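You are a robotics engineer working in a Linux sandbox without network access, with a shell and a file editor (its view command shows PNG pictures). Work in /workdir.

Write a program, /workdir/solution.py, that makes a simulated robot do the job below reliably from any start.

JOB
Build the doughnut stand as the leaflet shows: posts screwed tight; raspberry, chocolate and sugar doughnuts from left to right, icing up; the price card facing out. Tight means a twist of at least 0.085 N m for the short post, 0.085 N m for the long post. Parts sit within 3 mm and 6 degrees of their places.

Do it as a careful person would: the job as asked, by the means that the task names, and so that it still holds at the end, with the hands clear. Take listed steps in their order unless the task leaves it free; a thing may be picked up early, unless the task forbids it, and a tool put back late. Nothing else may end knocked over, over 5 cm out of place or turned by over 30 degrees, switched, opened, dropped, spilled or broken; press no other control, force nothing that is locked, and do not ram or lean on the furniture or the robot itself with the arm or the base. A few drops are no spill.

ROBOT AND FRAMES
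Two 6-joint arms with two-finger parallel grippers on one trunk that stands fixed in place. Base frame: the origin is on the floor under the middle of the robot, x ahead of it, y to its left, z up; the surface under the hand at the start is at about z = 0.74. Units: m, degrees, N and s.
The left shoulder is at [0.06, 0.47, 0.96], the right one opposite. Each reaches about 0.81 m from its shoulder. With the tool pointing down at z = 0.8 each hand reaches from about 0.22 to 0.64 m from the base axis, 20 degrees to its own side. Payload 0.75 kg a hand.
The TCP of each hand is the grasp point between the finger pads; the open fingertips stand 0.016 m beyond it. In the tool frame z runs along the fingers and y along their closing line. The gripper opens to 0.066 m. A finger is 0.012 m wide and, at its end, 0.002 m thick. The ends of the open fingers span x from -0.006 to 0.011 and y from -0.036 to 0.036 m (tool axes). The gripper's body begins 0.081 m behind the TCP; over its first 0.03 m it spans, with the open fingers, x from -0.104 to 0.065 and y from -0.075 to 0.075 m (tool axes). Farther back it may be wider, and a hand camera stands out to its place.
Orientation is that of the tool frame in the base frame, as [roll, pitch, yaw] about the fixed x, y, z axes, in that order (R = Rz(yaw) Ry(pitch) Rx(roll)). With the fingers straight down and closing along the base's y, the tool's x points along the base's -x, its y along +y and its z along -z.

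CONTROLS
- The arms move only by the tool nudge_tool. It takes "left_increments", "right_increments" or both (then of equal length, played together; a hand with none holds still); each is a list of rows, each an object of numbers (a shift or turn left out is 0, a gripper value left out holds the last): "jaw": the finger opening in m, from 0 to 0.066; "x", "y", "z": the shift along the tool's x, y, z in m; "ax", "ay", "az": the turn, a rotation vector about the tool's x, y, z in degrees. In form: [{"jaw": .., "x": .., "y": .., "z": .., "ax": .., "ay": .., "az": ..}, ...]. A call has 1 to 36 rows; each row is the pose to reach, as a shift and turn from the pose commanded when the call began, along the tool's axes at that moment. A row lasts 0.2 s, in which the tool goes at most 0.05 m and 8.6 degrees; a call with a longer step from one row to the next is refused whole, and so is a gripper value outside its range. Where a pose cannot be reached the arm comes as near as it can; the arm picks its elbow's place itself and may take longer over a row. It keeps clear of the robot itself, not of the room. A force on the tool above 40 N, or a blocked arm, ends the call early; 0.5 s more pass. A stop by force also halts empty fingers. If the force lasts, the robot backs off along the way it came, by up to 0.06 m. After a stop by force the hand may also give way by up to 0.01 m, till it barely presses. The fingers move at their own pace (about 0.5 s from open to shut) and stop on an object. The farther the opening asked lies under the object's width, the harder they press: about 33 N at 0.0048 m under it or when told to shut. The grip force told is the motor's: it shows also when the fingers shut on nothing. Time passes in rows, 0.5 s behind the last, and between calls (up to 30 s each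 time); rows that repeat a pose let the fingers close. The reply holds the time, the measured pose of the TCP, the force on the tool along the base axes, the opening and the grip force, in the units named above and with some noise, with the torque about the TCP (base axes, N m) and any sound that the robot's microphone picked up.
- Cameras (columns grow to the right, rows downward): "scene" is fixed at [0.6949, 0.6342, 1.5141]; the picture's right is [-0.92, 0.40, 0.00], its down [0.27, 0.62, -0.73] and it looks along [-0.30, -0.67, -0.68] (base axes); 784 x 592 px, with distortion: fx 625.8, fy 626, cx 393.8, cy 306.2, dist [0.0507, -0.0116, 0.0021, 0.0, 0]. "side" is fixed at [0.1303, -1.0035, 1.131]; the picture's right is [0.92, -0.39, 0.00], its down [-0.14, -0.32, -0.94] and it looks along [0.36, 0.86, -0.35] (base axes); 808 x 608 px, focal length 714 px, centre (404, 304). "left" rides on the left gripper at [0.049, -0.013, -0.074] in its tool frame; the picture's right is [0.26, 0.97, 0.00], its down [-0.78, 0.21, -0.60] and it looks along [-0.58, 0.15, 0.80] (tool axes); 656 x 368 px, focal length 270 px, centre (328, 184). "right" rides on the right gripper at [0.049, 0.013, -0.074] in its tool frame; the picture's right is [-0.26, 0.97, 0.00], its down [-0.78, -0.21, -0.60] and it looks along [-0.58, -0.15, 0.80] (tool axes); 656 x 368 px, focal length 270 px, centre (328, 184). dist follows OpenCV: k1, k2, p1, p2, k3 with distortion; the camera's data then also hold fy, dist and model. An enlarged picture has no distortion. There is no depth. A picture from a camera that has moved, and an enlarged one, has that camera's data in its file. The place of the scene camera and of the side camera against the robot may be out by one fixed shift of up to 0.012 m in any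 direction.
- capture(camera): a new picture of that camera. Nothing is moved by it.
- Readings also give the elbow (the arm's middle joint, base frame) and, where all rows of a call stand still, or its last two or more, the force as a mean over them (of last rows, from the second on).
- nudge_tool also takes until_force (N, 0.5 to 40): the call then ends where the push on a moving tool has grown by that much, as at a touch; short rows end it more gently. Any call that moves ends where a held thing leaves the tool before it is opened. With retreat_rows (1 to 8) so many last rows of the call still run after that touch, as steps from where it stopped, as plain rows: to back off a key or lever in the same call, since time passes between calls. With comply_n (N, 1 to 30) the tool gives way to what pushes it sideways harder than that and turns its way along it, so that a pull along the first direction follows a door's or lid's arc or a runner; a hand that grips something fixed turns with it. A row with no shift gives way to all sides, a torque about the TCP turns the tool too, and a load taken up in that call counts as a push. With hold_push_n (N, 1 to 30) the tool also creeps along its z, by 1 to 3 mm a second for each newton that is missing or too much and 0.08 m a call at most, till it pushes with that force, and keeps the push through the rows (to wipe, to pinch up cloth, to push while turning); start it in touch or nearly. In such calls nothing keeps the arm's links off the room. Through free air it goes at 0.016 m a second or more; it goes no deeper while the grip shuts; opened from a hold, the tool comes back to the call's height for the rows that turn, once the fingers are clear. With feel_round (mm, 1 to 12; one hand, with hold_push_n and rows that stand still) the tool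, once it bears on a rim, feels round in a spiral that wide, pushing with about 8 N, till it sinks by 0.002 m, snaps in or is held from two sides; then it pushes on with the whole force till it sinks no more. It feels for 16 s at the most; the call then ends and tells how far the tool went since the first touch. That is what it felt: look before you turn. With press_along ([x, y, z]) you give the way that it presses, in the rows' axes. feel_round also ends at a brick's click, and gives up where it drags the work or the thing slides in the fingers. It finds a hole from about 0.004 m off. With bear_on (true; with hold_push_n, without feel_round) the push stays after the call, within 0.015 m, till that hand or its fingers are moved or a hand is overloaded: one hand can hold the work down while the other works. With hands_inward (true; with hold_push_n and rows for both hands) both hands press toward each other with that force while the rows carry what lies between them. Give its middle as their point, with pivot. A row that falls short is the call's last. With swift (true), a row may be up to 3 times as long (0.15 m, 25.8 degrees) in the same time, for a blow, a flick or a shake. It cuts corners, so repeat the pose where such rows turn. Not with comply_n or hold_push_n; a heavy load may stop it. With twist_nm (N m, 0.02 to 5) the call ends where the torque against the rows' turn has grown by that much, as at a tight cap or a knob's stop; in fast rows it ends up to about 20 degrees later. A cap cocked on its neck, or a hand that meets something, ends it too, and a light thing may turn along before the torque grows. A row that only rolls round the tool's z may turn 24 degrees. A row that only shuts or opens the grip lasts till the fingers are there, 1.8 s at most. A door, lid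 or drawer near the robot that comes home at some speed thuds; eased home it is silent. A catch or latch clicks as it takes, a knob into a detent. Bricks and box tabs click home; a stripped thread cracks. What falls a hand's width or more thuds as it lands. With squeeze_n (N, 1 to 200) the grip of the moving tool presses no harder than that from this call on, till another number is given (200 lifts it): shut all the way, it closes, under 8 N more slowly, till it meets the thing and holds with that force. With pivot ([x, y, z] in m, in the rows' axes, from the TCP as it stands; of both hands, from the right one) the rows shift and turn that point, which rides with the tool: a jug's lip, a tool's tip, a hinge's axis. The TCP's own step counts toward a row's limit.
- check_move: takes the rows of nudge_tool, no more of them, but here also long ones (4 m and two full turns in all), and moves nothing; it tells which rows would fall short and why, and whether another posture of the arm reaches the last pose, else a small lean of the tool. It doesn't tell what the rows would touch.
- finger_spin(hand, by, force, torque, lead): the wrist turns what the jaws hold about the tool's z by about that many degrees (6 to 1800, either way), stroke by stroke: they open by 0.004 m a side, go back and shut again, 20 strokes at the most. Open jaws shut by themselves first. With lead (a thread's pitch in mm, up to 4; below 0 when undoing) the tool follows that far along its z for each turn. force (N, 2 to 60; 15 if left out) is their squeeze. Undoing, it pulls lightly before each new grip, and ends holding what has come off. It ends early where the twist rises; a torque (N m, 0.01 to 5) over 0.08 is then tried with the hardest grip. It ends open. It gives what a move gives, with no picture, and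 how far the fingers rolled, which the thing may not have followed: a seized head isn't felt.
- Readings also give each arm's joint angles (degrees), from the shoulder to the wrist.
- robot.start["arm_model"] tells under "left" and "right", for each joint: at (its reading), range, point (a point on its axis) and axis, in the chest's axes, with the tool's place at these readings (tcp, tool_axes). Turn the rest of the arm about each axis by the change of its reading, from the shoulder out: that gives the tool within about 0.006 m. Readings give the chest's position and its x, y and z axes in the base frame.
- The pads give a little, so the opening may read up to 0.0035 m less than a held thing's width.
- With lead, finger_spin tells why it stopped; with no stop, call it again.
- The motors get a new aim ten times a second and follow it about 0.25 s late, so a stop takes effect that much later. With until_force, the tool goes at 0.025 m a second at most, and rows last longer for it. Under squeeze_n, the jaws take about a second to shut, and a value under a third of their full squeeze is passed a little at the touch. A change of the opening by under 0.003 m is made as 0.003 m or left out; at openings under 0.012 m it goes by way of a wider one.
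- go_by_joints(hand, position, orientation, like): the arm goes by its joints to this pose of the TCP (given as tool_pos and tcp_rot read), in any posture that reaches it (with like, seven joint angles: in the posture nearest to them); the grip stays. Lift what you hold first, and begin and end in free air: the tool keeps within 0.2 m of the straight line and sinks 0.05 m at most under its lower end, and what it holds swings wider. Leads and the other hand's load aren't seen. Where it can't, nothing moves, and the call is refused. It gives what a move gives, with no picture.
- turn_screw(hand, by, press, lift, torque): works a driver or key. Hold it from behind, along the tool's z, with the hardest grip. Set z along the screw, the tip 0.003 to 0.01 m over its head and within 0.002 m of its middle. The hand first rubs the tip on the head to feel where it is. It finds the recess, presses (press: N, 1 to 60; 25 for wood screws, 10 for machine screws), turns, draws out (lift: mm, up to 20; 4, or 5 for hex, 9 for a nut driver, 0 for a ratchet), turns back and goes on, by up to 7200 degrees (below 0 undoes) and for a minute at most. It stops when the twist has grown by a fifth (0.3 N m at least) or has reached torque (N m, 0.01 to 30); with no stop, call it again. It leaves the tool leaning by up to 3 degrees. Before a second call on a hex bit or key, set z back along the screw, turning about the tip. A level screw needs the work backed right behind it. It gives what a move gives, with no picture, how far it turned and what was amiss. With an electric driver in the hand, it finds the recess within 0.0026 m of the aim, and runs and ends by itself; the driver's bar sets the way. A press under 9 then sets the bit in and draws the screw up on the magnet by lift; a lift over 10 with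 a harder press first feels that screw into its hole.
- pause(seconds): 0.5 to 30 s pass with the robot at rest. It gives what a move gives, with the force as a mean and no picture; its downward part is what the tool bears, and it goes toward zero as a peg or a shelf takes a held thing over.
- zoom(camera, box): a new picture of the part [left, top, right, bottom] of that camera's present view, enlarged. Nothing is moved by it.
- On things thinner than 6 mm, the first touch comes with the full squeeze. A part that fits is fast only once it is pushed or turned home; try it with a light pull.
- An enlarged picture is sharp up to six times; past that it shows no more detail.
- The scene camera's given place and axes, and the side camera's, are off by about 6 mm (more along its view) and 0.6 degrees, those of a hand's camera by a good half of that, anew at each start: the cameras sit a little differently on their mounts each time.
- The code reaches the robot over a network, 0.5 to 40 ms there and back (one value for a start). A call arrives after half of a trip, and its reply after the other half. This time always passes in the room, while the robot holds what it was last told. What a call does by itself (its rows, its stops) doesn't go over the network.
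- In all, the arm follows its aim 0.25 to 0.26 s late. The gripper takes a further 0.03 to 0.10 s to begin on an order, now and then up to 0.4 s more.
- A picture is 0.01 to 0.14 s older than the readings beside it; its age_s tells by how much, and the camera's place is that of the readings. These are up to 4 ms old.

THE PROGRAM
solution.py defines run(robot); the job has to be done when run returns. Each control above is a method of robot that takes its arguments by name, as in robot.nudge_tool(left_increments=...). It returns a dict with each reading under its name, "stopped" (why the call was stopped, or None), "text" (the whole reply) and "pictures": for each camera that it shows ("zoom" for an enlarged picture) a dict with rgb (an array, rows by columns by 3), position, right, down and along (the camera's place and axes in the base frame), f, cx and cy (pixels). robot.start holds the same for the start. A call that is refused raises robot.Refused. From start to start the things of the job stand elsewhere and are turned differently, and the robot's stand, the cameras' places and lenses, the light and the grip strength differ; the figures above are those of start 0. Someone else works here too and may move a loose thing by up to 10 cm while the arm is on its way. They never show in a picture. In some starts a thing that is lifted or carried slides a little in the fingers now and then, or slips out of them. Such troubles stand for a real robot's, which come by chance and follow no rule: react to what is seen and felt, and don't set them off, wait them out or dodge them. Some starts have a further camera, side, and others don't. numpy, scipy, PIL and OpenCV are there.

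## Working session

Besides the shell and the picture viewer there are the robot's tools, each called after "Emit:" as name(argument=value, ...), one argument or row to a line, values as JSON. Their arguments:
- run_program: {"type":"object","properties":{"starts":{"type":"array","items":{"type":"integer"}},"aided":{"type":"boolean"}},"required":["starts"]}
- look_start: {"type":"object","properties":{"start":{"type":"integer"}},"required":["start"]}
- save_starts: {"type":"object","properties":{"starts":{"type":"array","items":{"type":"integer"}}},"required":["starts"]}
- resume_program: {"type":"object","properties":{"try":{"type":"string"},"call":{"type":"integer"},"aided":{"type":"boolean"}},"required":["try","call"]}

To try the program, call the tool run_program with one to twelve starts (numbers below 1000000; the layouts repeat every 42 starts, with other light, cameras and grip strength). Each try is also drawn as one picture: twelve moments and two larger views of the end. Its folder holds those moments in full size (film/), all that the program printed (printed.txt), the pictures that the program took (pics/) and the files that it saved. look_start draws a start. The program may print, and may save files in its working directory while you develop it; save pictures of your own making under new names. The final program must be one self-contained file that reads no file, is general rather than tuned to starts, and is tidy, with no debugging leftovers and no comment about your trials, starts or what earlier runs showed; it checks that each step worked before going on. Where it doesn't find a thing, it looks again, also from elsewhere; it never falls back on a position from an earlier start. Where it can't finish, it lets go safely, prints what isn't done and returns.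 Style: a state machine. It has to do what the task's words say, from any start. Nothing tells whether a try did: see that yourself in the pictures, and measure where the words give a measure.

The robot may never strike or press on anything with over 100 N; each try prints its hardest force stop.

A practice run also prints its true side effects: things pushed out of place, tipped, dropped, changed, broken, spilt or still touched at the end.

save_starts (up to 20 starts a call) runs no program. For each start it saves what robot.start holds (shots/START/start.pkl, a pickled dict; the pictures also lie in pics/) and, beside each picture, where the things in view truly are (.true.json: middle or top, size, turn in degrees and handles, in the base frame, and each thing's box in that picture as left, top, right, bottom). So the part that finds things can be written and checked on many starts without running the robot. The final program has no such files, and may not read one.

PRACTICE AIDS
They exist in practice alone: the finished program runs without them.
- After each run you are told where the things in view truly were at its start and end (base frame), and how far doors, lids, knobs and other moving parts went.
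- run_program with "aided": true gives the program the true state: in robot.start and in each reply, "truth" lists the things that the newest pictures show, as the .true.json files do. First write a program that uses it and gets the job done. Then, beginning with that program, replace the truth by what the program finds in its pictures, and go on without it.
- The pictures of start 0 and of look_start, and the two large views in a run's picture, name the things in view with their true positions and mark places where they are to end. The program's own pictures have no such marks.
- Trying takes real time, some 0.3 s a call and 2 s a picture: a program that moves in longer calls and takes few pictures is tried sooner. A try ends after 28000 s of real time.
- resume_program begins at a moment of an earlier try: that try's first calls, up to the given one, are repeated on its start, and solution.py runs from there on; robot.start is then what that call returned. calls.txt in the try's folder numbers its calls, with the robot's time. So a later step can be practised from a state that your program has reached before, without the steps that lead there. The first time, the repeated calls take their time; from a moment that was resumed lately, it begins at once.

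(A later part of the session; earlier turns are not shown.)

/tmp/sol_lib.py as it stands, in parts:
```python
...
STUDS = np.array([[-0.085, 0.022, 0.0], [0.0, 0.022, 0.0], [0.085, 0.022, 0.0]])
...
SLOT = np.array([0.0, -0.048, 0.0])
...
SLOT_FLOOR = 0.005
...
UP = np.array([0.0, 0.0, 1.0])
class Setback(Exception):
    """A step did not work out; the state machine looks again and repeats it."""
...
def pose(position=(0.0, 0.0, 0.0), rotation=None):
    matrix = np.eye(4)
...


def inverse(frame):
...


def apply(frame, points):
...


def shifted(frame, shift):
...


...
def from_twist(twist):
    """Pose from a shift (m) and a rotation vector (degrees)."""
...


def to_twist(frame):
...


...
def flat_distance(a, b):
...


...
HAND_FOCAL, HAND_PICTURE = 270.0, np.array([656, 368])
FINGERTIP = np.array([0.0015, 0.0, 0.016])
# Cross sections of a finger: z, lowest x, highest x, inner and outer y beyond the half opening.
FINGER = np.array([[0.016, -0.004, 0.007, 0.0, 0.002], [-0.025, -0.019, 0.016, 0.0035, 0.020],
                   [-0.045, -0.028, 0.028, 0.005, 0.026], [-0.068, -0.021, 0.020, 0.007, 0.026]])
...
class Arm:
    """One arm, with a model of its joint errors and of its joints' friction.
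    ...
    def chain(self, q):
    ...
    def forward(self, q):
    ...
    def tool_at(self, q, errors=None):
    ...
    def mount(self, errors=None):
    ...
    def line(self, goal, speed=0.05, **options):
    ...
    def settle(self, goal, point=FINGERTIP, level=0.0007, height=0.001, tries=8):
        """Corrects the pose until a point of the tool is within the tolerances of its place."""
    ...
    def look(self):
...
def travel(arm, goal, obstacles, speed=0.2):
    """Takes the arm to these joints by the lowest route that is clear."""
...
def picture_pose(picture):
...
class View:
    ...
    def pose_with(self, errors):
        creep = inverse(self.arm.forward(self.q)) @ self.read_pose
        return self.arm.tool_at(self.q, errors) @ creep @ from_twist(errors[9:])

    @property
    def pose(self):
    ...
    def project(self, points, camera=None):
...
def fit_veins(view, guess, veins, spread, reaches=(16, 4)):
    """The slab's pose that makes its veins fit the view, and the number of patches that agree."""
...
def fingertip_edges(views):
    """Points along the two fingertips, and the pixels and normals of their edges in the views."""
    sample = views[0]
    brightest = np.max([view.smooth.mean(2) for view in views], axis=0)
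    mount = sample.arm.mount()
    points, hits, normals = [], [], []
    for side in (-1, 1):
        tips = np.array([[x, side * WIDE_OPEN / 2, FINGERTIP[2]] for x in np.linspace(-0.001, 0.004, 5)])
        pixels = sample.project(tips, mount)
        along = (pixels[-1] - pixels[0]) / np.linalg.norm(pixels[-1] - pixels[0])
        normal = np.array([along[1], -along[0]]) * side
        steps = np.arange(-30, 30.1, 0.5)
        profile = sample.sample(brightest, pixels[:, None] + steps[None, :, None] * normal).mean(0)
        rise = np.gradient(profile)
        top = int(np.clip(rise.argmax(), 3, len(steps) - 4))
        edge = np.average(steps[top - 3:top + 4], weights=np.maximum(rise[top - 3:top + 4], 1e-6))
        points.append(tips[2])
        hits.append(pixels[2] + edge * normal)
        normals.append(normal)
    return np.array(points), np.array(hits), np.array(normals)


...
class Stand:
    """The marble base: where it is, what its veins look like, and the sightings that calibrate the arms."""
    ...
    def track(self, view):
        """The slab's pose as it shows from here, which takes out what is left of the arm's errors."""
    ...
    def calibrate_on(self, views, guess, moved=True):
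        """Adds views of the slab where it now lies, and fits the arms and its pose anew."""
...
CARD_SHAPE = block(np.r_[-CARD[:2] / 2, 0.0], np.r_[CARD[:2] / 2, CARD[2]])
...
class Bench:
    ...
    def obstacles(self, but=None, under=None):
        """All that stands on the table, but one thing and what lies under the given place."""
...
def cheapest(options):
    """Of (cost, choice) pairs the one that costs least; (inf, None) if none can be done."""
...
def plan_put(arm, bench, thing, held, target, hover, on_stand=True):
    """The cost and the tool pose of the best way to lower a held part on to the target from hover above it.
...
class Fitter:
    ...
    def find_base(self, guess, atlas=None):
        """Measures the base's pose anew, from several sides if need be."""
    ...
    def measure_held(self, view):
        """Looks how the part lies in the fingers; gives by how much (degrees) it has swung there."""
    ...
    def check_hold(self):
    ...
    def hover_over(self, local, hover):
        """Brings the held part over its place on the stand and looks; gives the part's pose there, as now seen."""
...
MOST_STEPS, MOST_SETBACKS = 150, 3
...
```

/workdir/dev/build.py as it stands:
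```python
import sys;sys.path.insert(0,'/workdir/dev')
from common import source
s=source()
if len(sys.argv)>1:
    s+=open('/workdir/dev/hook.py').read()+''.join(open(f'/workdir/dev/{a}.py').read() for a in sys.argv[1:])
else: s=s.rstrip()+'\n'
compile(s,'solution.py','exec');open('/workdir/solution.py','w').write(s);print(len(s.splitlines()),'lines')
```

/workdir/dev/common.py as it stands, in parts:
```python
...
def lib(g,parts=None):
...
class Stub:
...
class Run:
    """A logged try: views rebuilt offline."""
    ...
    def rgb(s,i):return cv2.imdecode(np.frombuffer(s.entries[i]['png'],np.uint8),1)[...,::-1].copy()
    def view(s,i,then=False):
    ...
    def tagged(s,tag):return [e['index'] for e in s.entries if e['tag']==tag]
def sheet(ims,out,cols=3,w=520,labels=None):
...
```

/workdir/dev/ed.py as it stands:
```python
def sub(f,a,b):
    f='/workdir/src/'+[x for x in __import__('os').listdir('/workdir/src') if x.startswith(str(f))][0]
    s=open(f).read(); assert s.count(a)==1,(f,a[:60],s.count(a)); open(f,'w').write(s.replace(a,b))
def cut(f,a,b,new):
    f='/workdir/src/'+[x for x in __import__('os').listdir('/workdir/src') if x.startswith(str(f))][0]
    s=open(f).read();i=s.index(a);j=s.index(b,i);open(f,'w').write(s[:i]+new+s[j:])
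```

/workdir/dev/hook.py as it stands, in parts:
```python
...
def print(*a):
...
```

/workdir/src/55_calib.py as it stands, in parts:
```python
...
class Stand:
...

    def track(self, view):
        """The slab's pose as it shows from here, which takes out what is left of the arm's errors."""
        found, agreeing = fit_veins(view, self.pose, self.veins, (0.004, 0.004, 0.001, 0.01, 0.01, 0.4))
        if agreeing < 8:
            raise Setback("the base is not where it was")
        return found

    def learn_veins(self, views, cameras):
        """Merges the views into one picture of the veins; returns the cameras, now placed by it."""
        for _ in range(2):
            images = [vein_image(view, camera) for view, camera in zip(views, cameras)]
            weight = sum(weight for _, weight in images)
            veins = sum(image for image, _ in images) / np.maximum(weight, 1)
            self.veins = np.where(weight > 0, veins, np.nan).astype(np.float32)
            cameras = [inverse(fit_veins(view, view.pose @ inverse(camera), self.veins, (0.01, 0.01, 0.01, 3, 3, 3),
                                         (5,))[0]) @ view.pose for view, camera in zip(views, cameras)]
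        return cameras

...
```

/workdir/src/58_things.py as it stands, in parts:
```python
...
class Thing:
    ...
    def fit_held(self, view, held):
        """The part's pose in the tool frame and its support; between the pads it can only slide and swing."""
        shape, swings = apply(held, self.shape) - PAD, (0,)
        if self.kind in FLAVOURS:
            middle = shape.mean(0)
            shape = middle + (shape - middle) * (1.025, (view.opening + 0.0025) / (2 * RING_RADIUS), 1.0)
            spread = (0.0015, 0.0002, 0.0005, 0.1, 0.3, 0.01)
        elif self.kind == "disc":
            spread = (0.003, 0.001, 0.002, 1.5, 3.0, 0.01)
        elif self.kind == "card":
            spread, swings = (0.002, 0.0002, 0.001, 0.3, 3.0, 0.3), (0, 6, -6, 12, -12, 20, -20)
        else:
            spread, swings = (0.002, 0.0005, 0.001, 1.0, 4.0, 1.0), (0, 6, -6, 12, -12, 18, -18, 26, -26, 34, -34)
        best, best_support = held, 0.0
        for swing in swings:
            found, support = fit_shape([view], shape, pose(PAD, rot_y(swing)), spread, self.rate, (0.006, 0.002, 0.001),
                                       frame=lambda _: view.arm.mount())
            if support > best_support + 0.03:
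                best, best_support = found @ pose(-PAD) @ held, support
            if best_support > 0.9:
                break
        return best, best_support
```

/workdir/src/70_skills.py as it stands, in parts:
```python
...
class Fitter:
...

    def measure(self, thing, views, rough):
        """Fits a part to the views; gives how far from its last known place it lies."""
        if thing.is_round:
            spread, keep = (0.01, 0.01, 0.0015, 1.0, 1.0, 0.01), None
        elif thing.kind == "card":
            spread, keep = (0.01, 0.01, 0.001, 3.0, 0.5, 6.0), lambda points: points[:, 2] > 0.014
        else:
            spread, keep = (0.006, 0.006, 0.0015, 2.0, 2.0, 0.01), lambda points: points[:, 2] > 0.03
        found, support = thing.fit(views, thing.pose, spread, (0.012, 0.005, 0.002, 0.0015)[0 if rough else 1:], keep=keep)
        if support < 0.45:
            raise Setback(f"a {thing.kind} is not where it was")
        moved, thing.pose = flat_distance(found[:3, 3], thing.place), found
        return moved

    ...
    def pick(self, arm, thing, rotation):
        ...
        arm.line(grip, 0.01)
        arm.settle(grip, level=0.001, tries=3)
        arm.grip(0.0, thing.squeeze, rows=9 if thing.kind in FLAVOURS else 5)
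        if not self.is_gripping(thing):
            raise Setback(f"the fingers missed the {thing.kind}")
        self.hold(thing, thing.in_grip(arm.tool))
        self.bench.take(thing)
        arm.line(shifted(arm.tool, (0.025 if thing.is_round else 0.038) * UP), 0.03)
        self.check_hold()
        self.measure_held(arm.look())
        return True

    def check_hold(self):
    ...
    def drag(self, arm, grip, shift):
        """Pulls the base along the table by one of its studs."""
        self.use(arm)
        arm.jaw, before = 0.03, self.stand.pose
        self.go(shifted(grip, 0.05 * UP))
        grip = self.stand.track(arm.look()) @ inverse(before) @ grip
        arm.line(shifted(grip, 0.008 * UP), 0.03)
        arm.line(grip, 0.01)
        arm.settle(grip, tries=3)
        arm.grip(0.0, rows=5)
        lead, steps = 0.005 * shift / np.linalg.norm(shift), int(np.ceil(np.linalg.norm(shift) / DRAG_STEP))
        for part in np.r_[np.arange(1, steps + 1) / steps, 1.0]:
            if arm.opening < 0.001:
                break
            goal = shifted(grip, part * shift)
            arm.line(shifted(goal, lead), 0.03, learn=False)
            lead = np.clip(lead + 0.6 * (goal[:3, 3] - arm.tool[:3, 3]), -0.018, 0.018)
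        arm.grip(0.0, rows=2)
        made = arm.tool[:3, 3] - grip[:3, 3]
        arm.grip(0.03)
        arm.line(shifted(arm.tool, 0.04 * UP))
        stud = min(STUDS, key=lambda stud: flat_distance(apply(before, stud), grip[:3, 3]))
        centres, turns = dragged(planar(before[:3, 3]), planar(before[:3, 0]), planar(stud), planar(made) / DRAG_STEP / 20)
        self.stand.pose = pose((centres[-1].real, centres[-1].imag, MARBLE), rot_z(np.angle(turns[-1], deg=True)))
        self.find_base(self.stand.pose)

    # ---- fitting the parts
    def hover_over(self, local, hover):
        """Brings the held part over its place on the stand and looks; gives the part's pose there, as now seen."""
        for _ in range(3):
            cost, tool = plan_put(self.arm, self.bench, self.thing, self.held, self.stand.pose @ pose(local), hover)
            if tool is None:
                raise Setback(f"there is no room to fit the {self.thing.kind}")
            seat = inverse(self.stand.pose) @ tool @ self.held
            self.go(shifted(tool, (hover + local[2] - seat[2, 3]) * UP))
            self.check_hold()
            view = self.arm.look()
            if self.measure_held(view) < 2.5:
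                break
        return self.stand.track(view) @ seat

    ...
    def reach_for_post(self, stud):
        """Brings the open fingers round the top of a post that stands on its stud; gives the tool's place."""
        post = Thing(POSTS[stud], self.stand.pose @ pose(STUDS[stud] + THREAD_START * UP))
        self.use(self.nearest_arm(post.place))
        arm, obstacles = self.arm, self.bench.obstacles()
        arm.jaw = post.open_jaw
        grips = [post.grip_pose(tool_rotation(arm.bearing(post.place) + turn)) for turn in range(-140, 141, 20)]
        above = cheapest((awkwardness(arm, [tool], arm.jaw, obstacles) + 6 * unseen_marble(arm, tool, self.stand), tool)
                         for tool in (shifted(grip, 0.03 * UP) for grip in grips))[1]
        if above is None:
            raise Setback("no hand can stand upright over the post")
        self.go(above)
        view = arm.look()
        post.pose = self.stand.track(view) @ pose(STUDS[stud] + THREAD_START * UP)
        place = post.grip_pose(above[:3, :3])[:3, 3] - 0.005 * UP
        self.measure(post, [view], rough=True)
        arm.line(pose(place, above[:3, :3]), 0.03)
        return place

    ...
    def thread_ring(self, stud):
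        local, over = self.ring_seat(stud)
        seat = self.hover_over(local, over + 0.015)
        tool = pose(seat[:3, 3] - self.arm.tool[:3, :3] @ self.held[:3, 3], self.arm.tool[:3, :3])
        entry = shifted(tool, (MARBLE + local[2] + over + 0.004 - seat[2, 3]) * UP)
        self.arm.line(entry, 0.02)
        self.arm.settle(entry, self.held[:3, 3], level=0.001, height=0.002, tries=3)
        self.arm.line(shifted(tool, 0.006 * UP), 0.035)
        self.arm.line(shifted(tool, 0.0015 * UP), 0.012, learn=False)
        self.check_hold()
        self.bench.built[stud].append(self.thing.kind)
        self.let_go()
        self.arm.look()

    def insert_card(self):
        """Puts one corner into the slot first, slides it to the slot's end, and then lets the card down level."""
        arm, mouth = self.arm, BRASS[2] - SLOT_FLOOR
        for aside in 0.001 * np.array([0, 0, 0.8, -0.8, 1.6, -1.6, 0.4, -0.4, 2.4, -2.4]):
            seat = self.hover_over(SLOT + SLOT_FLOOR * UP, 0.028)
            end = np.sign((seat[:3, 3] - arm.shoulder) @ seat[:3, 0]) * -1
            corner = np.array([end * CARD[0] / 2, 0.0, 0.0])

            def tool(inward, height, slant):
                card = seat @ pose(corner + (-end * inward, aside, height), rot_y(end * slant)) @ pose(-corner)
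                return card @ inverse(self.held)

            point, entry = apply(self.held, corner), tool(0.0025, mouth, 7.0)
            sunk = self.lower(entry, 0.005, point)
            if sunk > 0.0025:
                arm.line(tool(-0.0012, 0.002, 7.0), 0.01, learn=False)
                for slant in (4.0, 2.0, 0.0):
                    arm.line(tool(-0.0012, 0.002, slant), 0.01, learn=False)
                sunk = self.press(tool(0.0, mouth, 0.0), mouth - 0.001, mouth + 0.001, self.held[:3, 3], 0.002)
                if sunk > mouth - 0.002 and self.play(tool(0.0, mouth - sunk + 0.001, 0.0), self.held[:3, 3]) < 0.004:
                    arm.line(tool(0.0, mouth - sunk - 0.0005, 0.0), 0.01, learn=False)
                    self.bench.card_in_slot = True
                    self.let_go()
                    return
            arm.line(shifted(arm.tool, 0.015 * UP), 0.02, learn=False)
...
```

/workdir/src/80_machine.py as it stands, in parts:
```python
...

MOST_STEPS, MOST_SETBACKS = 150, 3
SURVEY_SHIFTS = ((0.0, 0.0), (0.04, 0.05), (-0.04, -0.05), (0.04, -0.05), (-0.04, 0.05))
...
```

View /workdir/out/a.png

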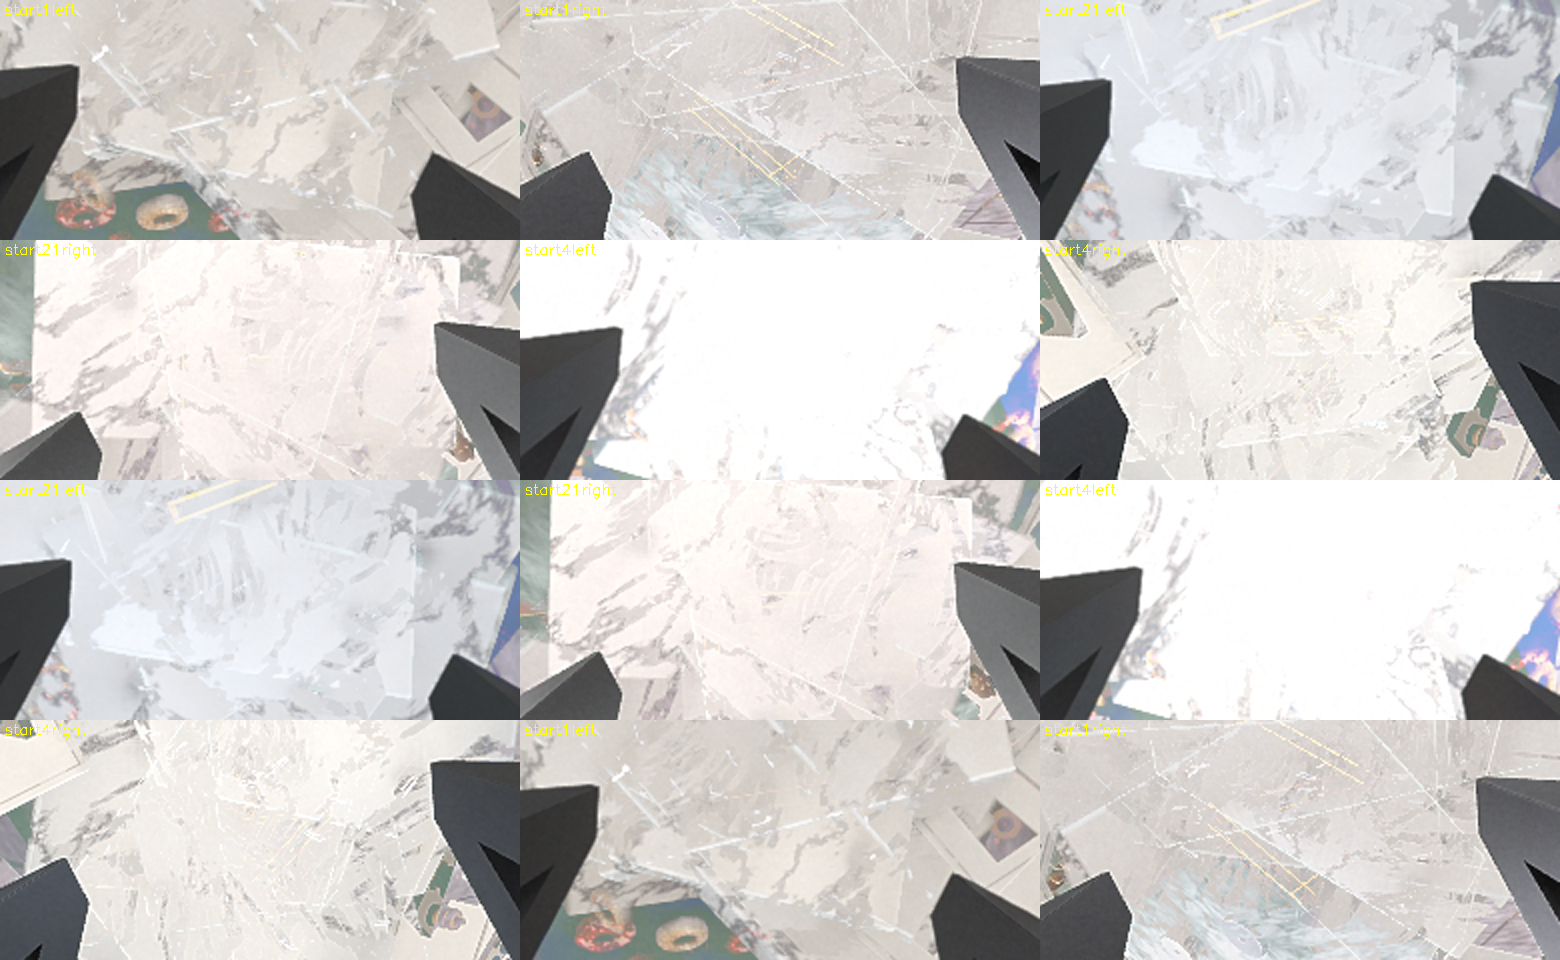

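```bash
cd /workdir/dev && cat > t32.py <<'EOF'
from common import *
lib(globals())
for name in ('022_start1','026_start21','026_start4'):
    r=Run(name,globals())
    for hand in ('left','right'):
        a=r.arms[hand]
        c=np.array([to_twist(inverse(a.forward(e['q']))@picture_pose(e['meta']))*[1e3,1e3,1e3,1,1,1] for e in r.entries if e['hand']==hand])
        print(name,hand,'start',(to_twist(a.nominal_mount)*[1e3,1e3,1e3,1,1,1]).round(2),'later',np.median(c,0).round(2),'sd',c.std(0).round(2))
    print({k:v for k,v in r.robot.start['pictures']['left'].items() if k!='rgb'}, r.robot.start['left_tool_pos'])
EOF
python3 t32.py
```

```text
022_start1 left start [ 48.48 -11.77 -73.82 -31.17 -23.98  72.35] later [ 48.81 -12.19 -73.98 -31.17 -23.96  72.37] sd [0.52 0.47 0.22 0.05 0.04 0.04]
022_start1 right start [ 48.41  12.3  -73.79 -25.71 -33.29 100.8 ] later [ 48.61  12.65 -73.88 -25.71 -33.36 100.8 ] sd [0.2  0.24 0.16 0.05 0.06 0.04]
{'position': array([0.29, 0.09, 1.08]), 'right': array([-0.25,  0.97,  0.02]), 'down': array([0.79, 0.19, 0.59]), 'along': array([ 0.56,  0.17, -0.81]), 'f': 269.9, 'cx': 328.0, 'cy': 184.0, 'age_s': 0.022} [0.3366, 0.1079, 1.0052]
026_start21 left start [ 47.57 -12.78 -73.86 -31.05 -23.94  72.31] later [ 47.92 -11.95 -73.92 -31.14 -23.98  72.35] sd [0.54 0.6  0.24 0.06 0.06 0.05]
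026_start21 right start [ 49.26  12.41 -74.01 -25.73 -33.32 100.77] later [ 49.15  12.76 -73.95 -25.71 -33.33 100.79] sd [0.3  0.28 0.22 0.06 0.07 0.05]
{'position': array([0.29, 0.1 , 1.08]), 'right': array([-0.25,  0.97,  0.02]), 'down': array([0.79, 0.19, 0.59]), 'along': array([ 0.56,  0.17, -0.81]), 'f': 269.9, 'cx': 328.0, 'cy': 184.0, 'age_s': 0.037} [0.3335, 0.117, 1.0021]
026_start4 left start [ 50.26 -12.55 -73.85 -31.07 -24.    72.48] later [ 49.42 -13.79 -74.07 -31.06 -24.09  72.44] sd [0.84 0.62 0.26 0.09 0.08 0.06]
026_start4 right start [ 48.19  13.09 -73.65 -25.63 -33.38 100.84] later [ 48.13  12.88 -73.88 -25.63 -33.29 100.91] sd [0.24 0.28 0.2  0.08 0.08 0.05]
{'position': array([0.32, 0.18, 1.08]), 'right': array([-0.25,  0.97,  0.02]), 'down': array([0.79, 0.19, 0.58]), 'along': array([ 0.56,  0.16, -0.81]), 'f': 269.9, 'cx': 328.0, 'cy': 184.0, 'age_s': 0.038} [0.3696, 0.1936, 1.0093]
```

```bash
cd /workdir/dev && cat > t33.py <<'EOF'
from common import *
lib(globals())
for n in (0,1,2,3,4,5,21):
    s=Stub(n).start
    for hand in ('left',):
        T=pose(s[hand+'_tool_pos'],Rotation.from_euler('xyz',s[hand+'_tcp_rot'],degrees=True).as_matrix())
        a=Arm(Stub(n),hand)
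        print(n,hand,(to_twist(inverse(T)@picture_pose(s['pictures'][hand]))*[1e3,1e3,1e3,1,1,1]).round(2),'fk',(to_twist(inverse(T)@a.forward(a.q))*[1e3,1e3,1e3,1,1,1]).round(2),np.array(s['pictures'][hand]['position']).tolist())
r=Run('026_start4',globals());log=r.log;a=r.arms['left'];k=0
for i,e in enumerate(log):
    if e['kind']=='call' and 'left_tool_pos' in e['reply']: last=e
    if e['kind']=='view' and e['hand']=='left' and e['index']%5==0 and e['index']<110:
        s=last['reply'];T=pose(s['left_tool_pos'],Rotation.from_euler('xyz',s['left_tcp_rot'],degrees=True).as_matrix())
        print(e['index'],e['tag'][:6],(to_twist(inverse(T)@picture_pose(e['meta']))*[1e3,1e3,1e3,1,1,1]).round(2),'fk',(to_twist(inverse(T)@a.forward(e['q']))*[1e3,1e3,1e3,1,1,1]).round(2),e['q'].round(0))
EOF
python3 t33.py
```

```text
0 left [ 48.95 -14.2  -74.04 -31.21 -23.98  72.4 ] fk [ 0.04 -0.05 -0.03 -0.02  0.01  0.02] [0.3022, 0.0252, 1.0301]
1 left [ 48.29 -11.85 -73.87 -31.14 -23.88  72.38] fk [-0.07 -0.04  0.01 -0.03  0.09  0.  ] [0.2893, 0.0948, 1.0795]
2 left [ 49.06 -11.93 -73.96 -31.15 -23.96  72.43] fk [ 0.08 -0.12 -0.   -0.09 -0.05  0.03] [0.3037, 0.0103, 1.0313]
3 left [ 48.15 -13.9  -74.04 -31.13 -23.98  72.33] fk [ 0.05 -0.07 -0.02 -0.06 -0.02  0.01] [0.3008, 0.0408, 1.0311]
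4 left [ 50.05 -12.51 -73.94 -30.97 -23.93  72.49] fk [-0.08 -0.    0.01  0.03  0.11 -0.  ] [0.3208, 0.1801, 1.0839]
5 left [ 49.68 -12.34 -73.97 -31.26 -24.02  72.39] fk [-0.04  0.01 -0.03  0.    0.03  0.  ] [0.2259, 0.0794, 1.1552]
21 left [ 47.58 -13.05 -73.81 -31.14 -23.87  72.39] fk [ 0.01 -0.16  0.03 -0.12  0.01  0.05] [0.2869, 0.1027, 1.0763]
0 survey [ 49.4  -12.35 -73.95 -31.09 -23.87  72.53] fk [-0.1   0.01 -0.01  0.01  0.13  0.  ] [-12. -14. 111.   1.  93.   5.]
5 survey [ 49.61 -13.19 -73.64 -30.96 -24.    72.54] fk [-0.1  -0.03  0.01 -0.03  0.11  0.05] [ 39.  -5. 101.   1.  93.   4.]
10 calibr [ 48.56 -11.78 -74.62 -31.24 -23.88  72.43] fk [ 0.03  0.01 -0.07  0.01  0.04  0.02] [ 28. -32. 149.  45.  24.  87.]
15 calibr [ 47.83 -12.62 -74.75 -31.26 -23.9   72.46] fk [-0.01 -0.04 -0.04 -0.05  0.04 -0.03] [  80.   26.   85.  -48.   81. -137.]
35 pick [ 50.08 -12.47 -73.93 -31.04 -23.93  72.5 ] fk [ 0.05  0.09 -0.17  0.04 -0.01 -0.03] [ -9.  13. 135.  -4.  33.  -0.]
40 pick [ 49.78 -12.31 -74.   -31.11 -23.88  72.57] fk [-0.05  0.07  0.05  0.01  0.04  0.02] [-16.  28. 106.  -4.  46.   2.]
45 pick [ 49.74 -13.09 -74.11 -30.98 -23.93  72.5 ] fk [-0.06 -0.07 -0.01 -0.03  0.11  0.02] [26. 39. 86. -4. 56.  5.]
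50 pick [ 49.6  -13.63 -74.5  -30.98 -24.17  72.42] fk [-0.06  0.09  0.12  0.08  0.01  0.05] [  9.  43.  56.  -4.  62. -51.]
55 stand_ [ 49.41 -13.62 -74.5  -31.01 -24.04  72.35] fk [-0.04 -0.16  0.01 -0.06  0.03  0.05] [ 45.  17. 101.  -4.  45.   0.]
60 pick [ 50.01 -13.16 -74.3  -31.01 -24.05  72.5 ] fk [ 0.01  0.04 -0.03  0.03 -0.    0.05] [ 19.  50.  48.  -2.  72. -13.]
65 stand_ [ 49.62 -13.57 -74.05 -30.98 -24.06  72.39] fk [-0.01  0.04 -0.03  0.04  0.01 -0.01] [ 52.  10. 114.  -2.  43.  -5.]
70 pick [ 49.28 -13.66 -74.27 -30.92 -24.1   72.49] fk [ 0.11  0.12 -0.04  0.11 -0.04 -0.  ] [ 13.  50.  43.  -4.  78. -51.]
75 stand_ [ 47.78 -13.8  -74.04 -31.19 -24.15  72.47] fk [0.01 0.1  0.05 0.03 0.   0.03] [  33.   49.   49.   16.   89. -104.]
90 thread [ 49.91 -13.42 -73.83 -30.95 -24.07  72.47] fk [ 0.04 -0.01 -0.09  0.03 -0.02  0.04] [ 52.  16. 102.  -3.  61.  13.]
100 thread [ 49.95 -13.4  -74.19 -30.97 -24.02  72.5 ] fk [ 0.09  0.05 -0.18  0.06 -0.04  0.04] [ 53.  17. 105.  -6.  57.  15.]
105 thread [ 48.13 -14.16 -74.02 -31.1  -24.13  72.39] fk [-0.    0.02 -0.04  0.05  0.01  0.04] [  31.   31.   94.   29.   59. -107.]
```

```bash
cd /workdir/dev && cat > t34.py <<'EOF'
from common import *
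lib(globals())
for name in ('022_start1','026_start21','026_start4'):
  r=Run(name,globals());log=r.log
  for hand in ('left','right'):
    a=r.arms[hand];A=[];b=[];dt=[];dc=[];de=[];rot=[];rc=[]
    for i,e in enumerate(log):
        if e['kind']=='call' and hand+'_tool_pos' in e['reply']: last=e
        if e['kind']=='view' and e['hand']==hand:
            s=last['reply'];T=pose(s[hand+'_tool_pos'],Rotation.from_euler('xyz',s[hand+'_tcp_rot'],degrees=True).as_matrix())
            C=picture_pose(e['meta']);q=np.delete(np.array(s[hand+'_joint angles']),2);F,pts,_=a.chain(q)
            A.append(np.hstack([T[:3,:3],np.eye(3)]));b.append(C[:3,3]-T[:3,3]);dt.append(T[:3,3]-F[:3,3]);de.append(s[hand+'_elbow']-pts[2])
            rot.append(Rotation.from_matrix(T[:3,:3]@F[:3,:3].T).as_rotvec(degrees=True));rc.append(to_twist(inverse(F)@C)[3:])
    x=np.linalg.lstsq(np.vstack(A),np.concatenate(b),rcond=None)[0];res=(np.vstack(A)@x-np.concatenate(b)).reshape(-1,3)*1e3
    print(name,hand,'M',(x[:3]*1e3).round(2),'d',(x[3:]*1e3).round(2),'res',res.std(0).round(2),abs(res).max().round(2),'| tool-fk',(np.mean(dt,0)*1e3).round(2),(np.std(dt,0)*1e3).round(2),'elbow',(np.mean(de,0)*1e3).round(2),'rot',np.mean(rot,0).round(2),np.std(rc,0).round(2))
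EOF
python3 t34.py
```

```text
022_start1 left M [ 48.59 -12.84 -73.88] d [0.22 0.89 0.13] res [0.17 0.14 0.18] 0.49 | tool-fk [-0.26  0.1   0.26] [0.25 0.3  0.34] elbow [-0.26  0.14  0.26] rot [-0.01 -0.03  0.04] [0.05 0.05 0.05]
022_start1 right M [ 48.56  12.86 -73.95] d [ 0.21 -0.27 -0.08] res [0.16 0.17 0.13] 0.43 | tool-fk [-0.31 -0.21  0.28] [0.27 0.35 0.41] elbow [-0.25 -0.33  0.23] rot [ 0.    0.   -0.03] [0.07 0.06 0.04]
026_start21 left M [ 48.58 -12.86 -73.86] d [1.28 0.01 0.16] res [0.15 0.15 0.15] 0.39 | tool-fk [-0.25  0.14  0.27] [0.27 0.25 0.33] elbow [-0.28  0.18  0.2 ] rot [-0.03 -0.01  0.04] [0.05 0.06 0.05]
026_start21 right M [ 48.6   12.85 -73.95] d [-0.38 -0.38  0.03] res [0.15 0.16 0.18] 0.54 | tool-fk [-0.23 -0.16  0.23] [0.28 0.26 0.32] elbow [-0.29 -0.21  0.18] rot [ 0.02 -0.03 -0.04] [0.06 0.07 0.04]
026_start4 left M [ 48.56 -12.83 -73.96] d [-1.33  0.27  0.06] res [0.16 0.15 0.14] 0.55 | tool-fk [-0.26  0.16  0.26] [0.26 0.3  0.32] elbow [-0.24  0.25  0.29] rot [-0.03 -0.01  0.05] [0.1  0.09 0.06]
026_start4 right M [ 48.56  12.87 -74.06] d [ 0.44  0.39 -0.06] res [0.12 0.17 0.16] 0.47 | tool-fk [-0.24 -0.14  0.23] [0.31 0.32 0.33] elbow [-0.23 -0.16  0.21] rot [ 0.02 -0.02 -0.04] [0.08 0.09 0.06]
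```

```bash
cd /workdir/dev && python3 - <<'EOF'
from ed import *
sub(40,'''        creep = inverse(self.arm.forward(self.q)) @ self.read_pose
        return self.arm.tool_at(self.q, errors) @ creep @ from_twist(errors[9:])
''','''        return self.arm.tool_at(self.q, errors) @ self.arm.mount(errors)
''')
EOF
cat > t35.py <<'EOF'
from common import *
lib(globals())
def recal(r):
    st=Stand(list(r.arms.values()));b=[e for e in r.log if e.get('what')=='bench'][0]
    for a in r.arms.values(): a.errors=np.zeros(15)
    for k,hand in enumerate(('left','right')):
        vs=[r.view(i) for i in r.tagged('calibrate') if r.entries[i]['hand']==hand]
        m=st.calibrate_on(vs,b['pose'] if k==0 else st.pose,moved=k==0)
    return st,m
if __name__=='__main__':
  ims=[]
  for name in ('022_start1','026_start21','026_start4'):
    r=Run(name,globals());st,m=recal(r);print(name,'misfit',m)
    for hand,a in r.arms.items():
        print('  ',hand,(a.mount()[:3,3]*1e3).round(1),a.errors[12:].round(2),a.errors[:9].round(2))
        vs=[r.view(i) for i in r.tagged('calibrate') if r.entries[i]['hand']==hand];v=vs[0];b=np.max([x.rgb for x in vs],axis=0);M=a.mount();sc=5
        for side in (-1,1):
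            c=v.project([[0.0015,side*v.opening/2,0.016]],M)[0].astype(int);half=np.array([30,30])
            A=np.array([[sc,0,-(c[0]-half[0])*sc],[0,sc,-(c[1]-half[1])*sc]],float)
            im=cv2.warpAffine(b,A,(60*sc,60*sc),flags=cv2.INTER_CUBIC)
            p=((v.project([[x,side*v.opening/2,0.016] for x in (-0.004,0.007)],M)-(c-half))*sc).astype(int);cv2.line(im,tuple(p[0].tolist()),tuple(p[1].tolist()),(255,0,0),1)
            ims.append(im)
  sheet(ims,'a.png',4,300)
EOF
python3 t35.py
```

```text
022_start1 misfit 1.077047922401869
   left [ 48.5 -12.6 -74.8] [-0.12  0.03 -0.05] [-0.09  0.29 -0.58  1.09 -0.41  5.29 -0.01 -0.04  0.01]
   right [ 45.7  12.8 -71.9] [ 0.07 -0.32 -0.22] [-0.6  -0.14 -0.17  0.77 -0.2   1.03  0.01  0.09 -0.25]
026_start21 misfit 0.8518278606849932
   left [ 46.9 -13.6 -66.3] [0.07 0.14 0.09] [ 0.68  0.02  0.11 -1.49  0.3   1.61 -0.01 -0.01 -0.02]
   right [ 50.6  12.8 -73.4] [ 0.19 -0.01 -0.06] [ 0.41 -0.03 -0.37 -1.03  0.86 -0.94 -0.    0.1   0.01]
026_start4 misfit 1.1301940143337594
   left [ 51.4 -16.6 -75.7] [0.11 0.03 0.11] [-1.14 -0.44  0.21  4.16 -0.79  0.22  0.02 -0.03 -0.04]
   right [ 43.6  12.9 -73.6] [ 0.05 -0.14 -0.03] [ 1.14  0.5  -0.13 -3.79 -0.46  4.18 -0.01 -0.06 -0.04]
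```

View /workdir/out/a.png

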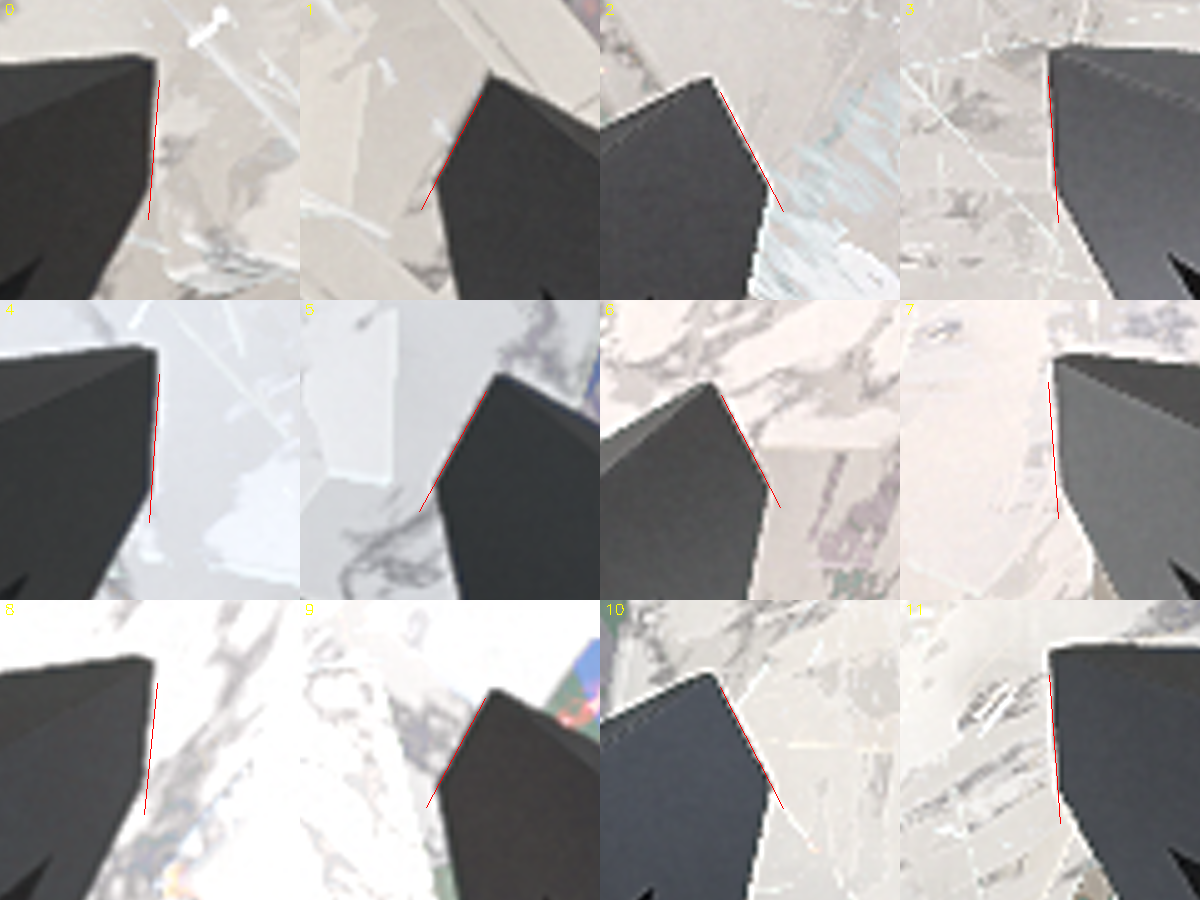

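```bash
cd /workdir/dev && python3 - <<'EOF'
from ed import *
sub(30,'FINGERTIP = np.array([0.0015, 0.0, 0.016])','FINGERTIP = np.array([0.0035, 0.0, 0.016])')
sub(30,'[0.016, -0.004, 0.007, 0.0, 0.002], [-0.025, -0.019, 0.016,','[0.016, -0.002, 0.009, 0.0, 0.002], [-0.025, -0.017, 0.018,')
sub(50,'np.linspace(-0.001, 0.004, 5)','np.linspace(0.001, 0.006, 5)')
EOF
python3 - <<'EOF'
from common import *
lib(globals())
r=Run('027_start21',globals());ims=[]
for i in range(66,74):
    v=r.view(i);im=v.rgb.copy()
    for f in [x for x in r.log if x.get('what')=='fit' and i in x['views']]:
        cam=v.arm.mount() if f['held'] else v.pose
        cv2.polylines(im,[np.rint(cv2.convexHull(v.project(apply(f['found'],CARD_SHAPE),cam).astype(np.float32))*16).astype(np.int32)],True,(0,255,0),1,cv2.LINE_AA,4)
    ims.append(im)
sheet(ims,'a.png',3,600)
EOF
```

```text
(no output)
```

View /workdir/out/a.png

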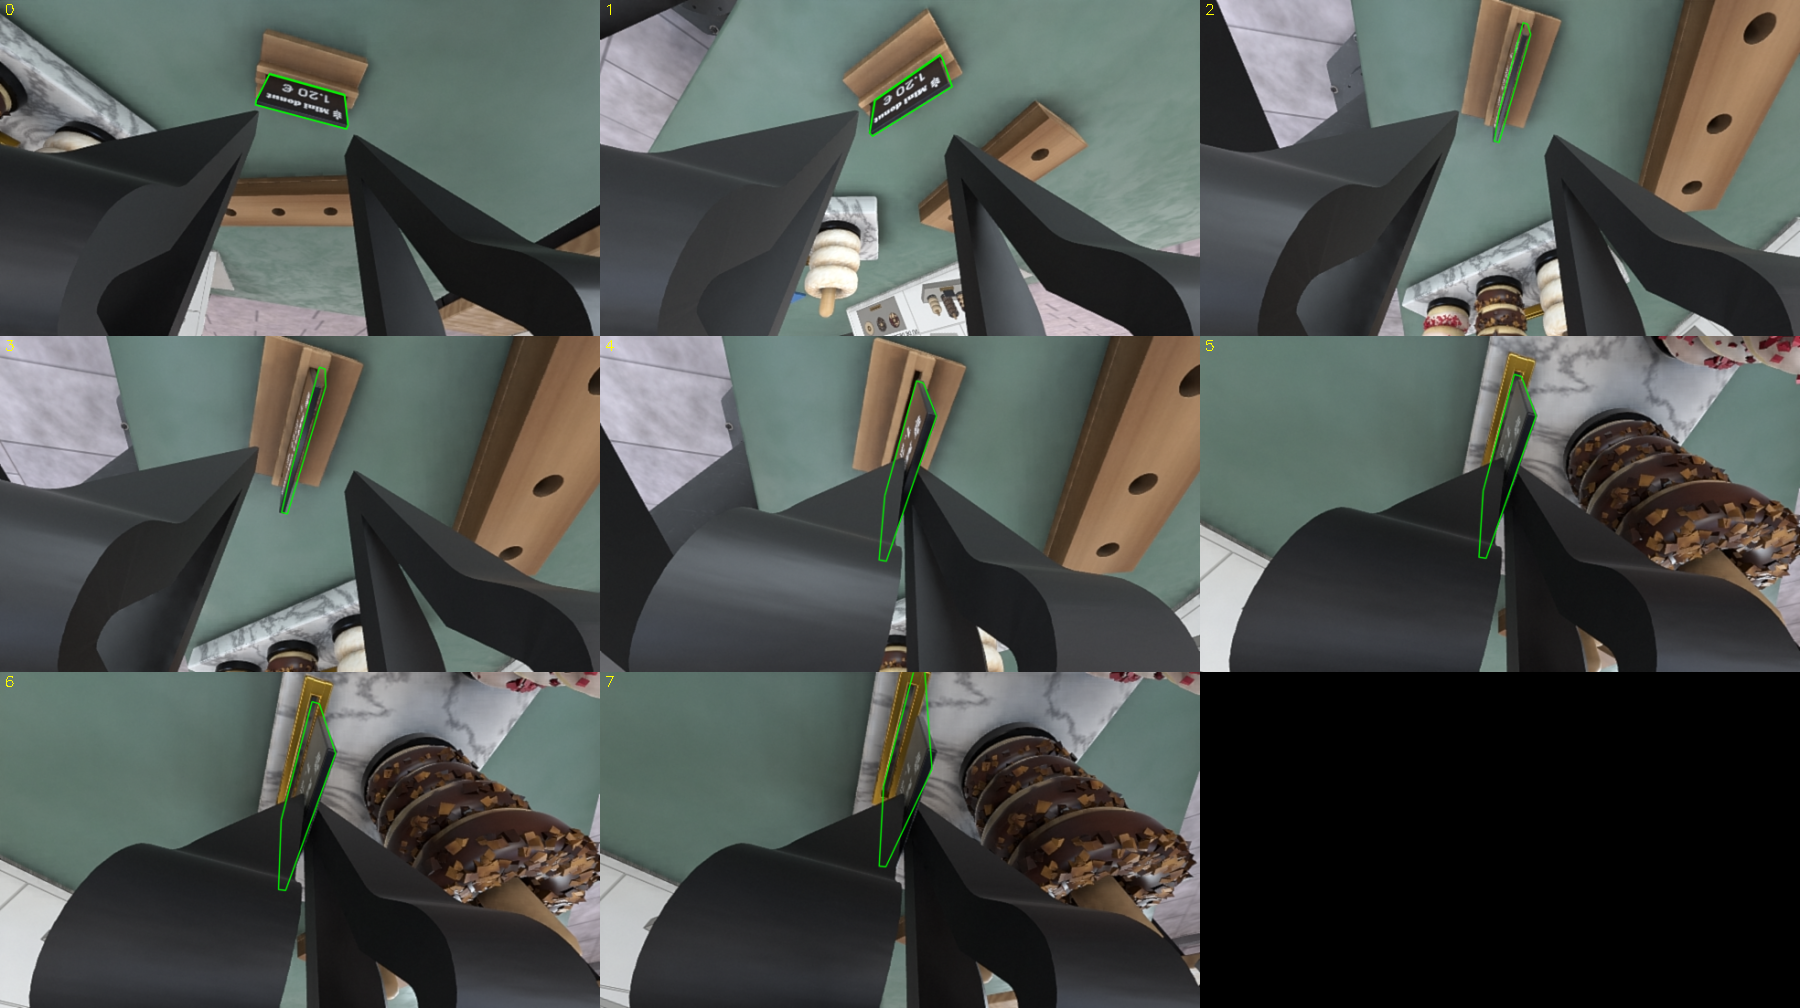

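```bash
cd /workdir/dev && python3 - <<'EOF'
from ed import *
cut(55,'    def track(self, view):','    def learn_veins','''    def track(self, view):
        """The slab's pose as it shows from here, which takes out what is left of the arm's errors; None if unseen."""
        found, agreeing = fit_veins(view, self.pose, self.veins, (0.004, 0.004, 0.001, 0.01, 0.01, 0.4))
        return found if agreeing >= 8 else None

''')
sub(58,'(0.002, 0.0002, 0.001, 0.3, 3.0, 0.3)','(0.002, 0.00005, 0.0005, 0.02, 3.0, 0.02)')
sub(70,'''        self.check_hold()
        self.measure_held(arm.look())
        return True''','''        self.check_hold()
        if thing.kind != "card":
            self.measure_held(arm.look())
        return True''')
sub(70,'''    def measure(self, thing, views, rough):''','''    def see_base(self, view):
        """The base's pose from this view or, if that shows too little of it, from a look at it and back here."""
        seen, q = self.stand.track(view), self.arm.q
        if seen is not None:
            return seen
        known = self.stand.pose
        self.find_base(known)
        if np.max(flat_distance(apply(known, STUDS), self.stand.place(STUDS))) > 0.004:
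            raise Setback("the base is not where it was")
        travel(self.arm, q, self.bench.obstacles())
        return self.stand.pose

    def measure(self, thing, views, rough):''')
sub(70,'grip = self.stand.track(arm.look()) @','grip = self.see_base(arm.look()) @')
sub(70,'post.pose = self.stand.track(view) @','post.pose = self.see_base(view) @')
sub(70,'return self.stand.track(view) @ seat','return self.see_base(view) @ seat')
sub(70,'def hover_over(self, local, hover):','def hover_over(self, local, hover, measure=True):')
sub(70,'            if self.measure_held(view) < 2.5:','            if not measure or self.measure_held(view) < 2.5:')
sub(70,'''        self.arm.line(shifted(tool, 0.006 * UP), 0.035)
        self.arm.line(shifted(tool, 0.0015 * UP), 0.012, learn=False)
''','''        self.arm.line(shifted(tool, 0.009 * UP), 0.035)
        self.arm.line(shifted(tool, 0.003 * UP), 0.012)
        self.arm.settle(shifted(tool, 0.003 * UP), self.held[:3, 3], level=0.0006, height=0.002, tries=4)
''')
sub(70,'''    def insert_card(self):''','''    def measure_card(self):
        """Looks at the held card against plain marble, as its glossy face mirrors all else."""
        places = [SLOT + (x, 0.003, 0.025) for x in STUDS[::2, 0]]
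        place = cheapest((plan_put(self.arm, self.bench, self.thing, self.held, self.stand.pose @ pose(place), 0.008)[0], place)
                         for place in places)[1]
        if place is not None:
            self.hover_over(place, 0.008)

    def insert_card(self):''')
sub(70,'''            seat = self.hover_over(SLOT + SLOT_FLOOR * UP, 0.028)
''','''            self.measure_card()
            seat = self.hover_over(SLOT + SLOT_FLOOR * UP, 0.028, measure=False)
''')
sub(80,'MOST_STEPS, MOST_SETBACKS = 150, 3','MOST_STEPS, MOST_SETBACKS = 150, 5')
EOF
cd .. && python3 dev/build.py none
```

```text
2217 lines
```

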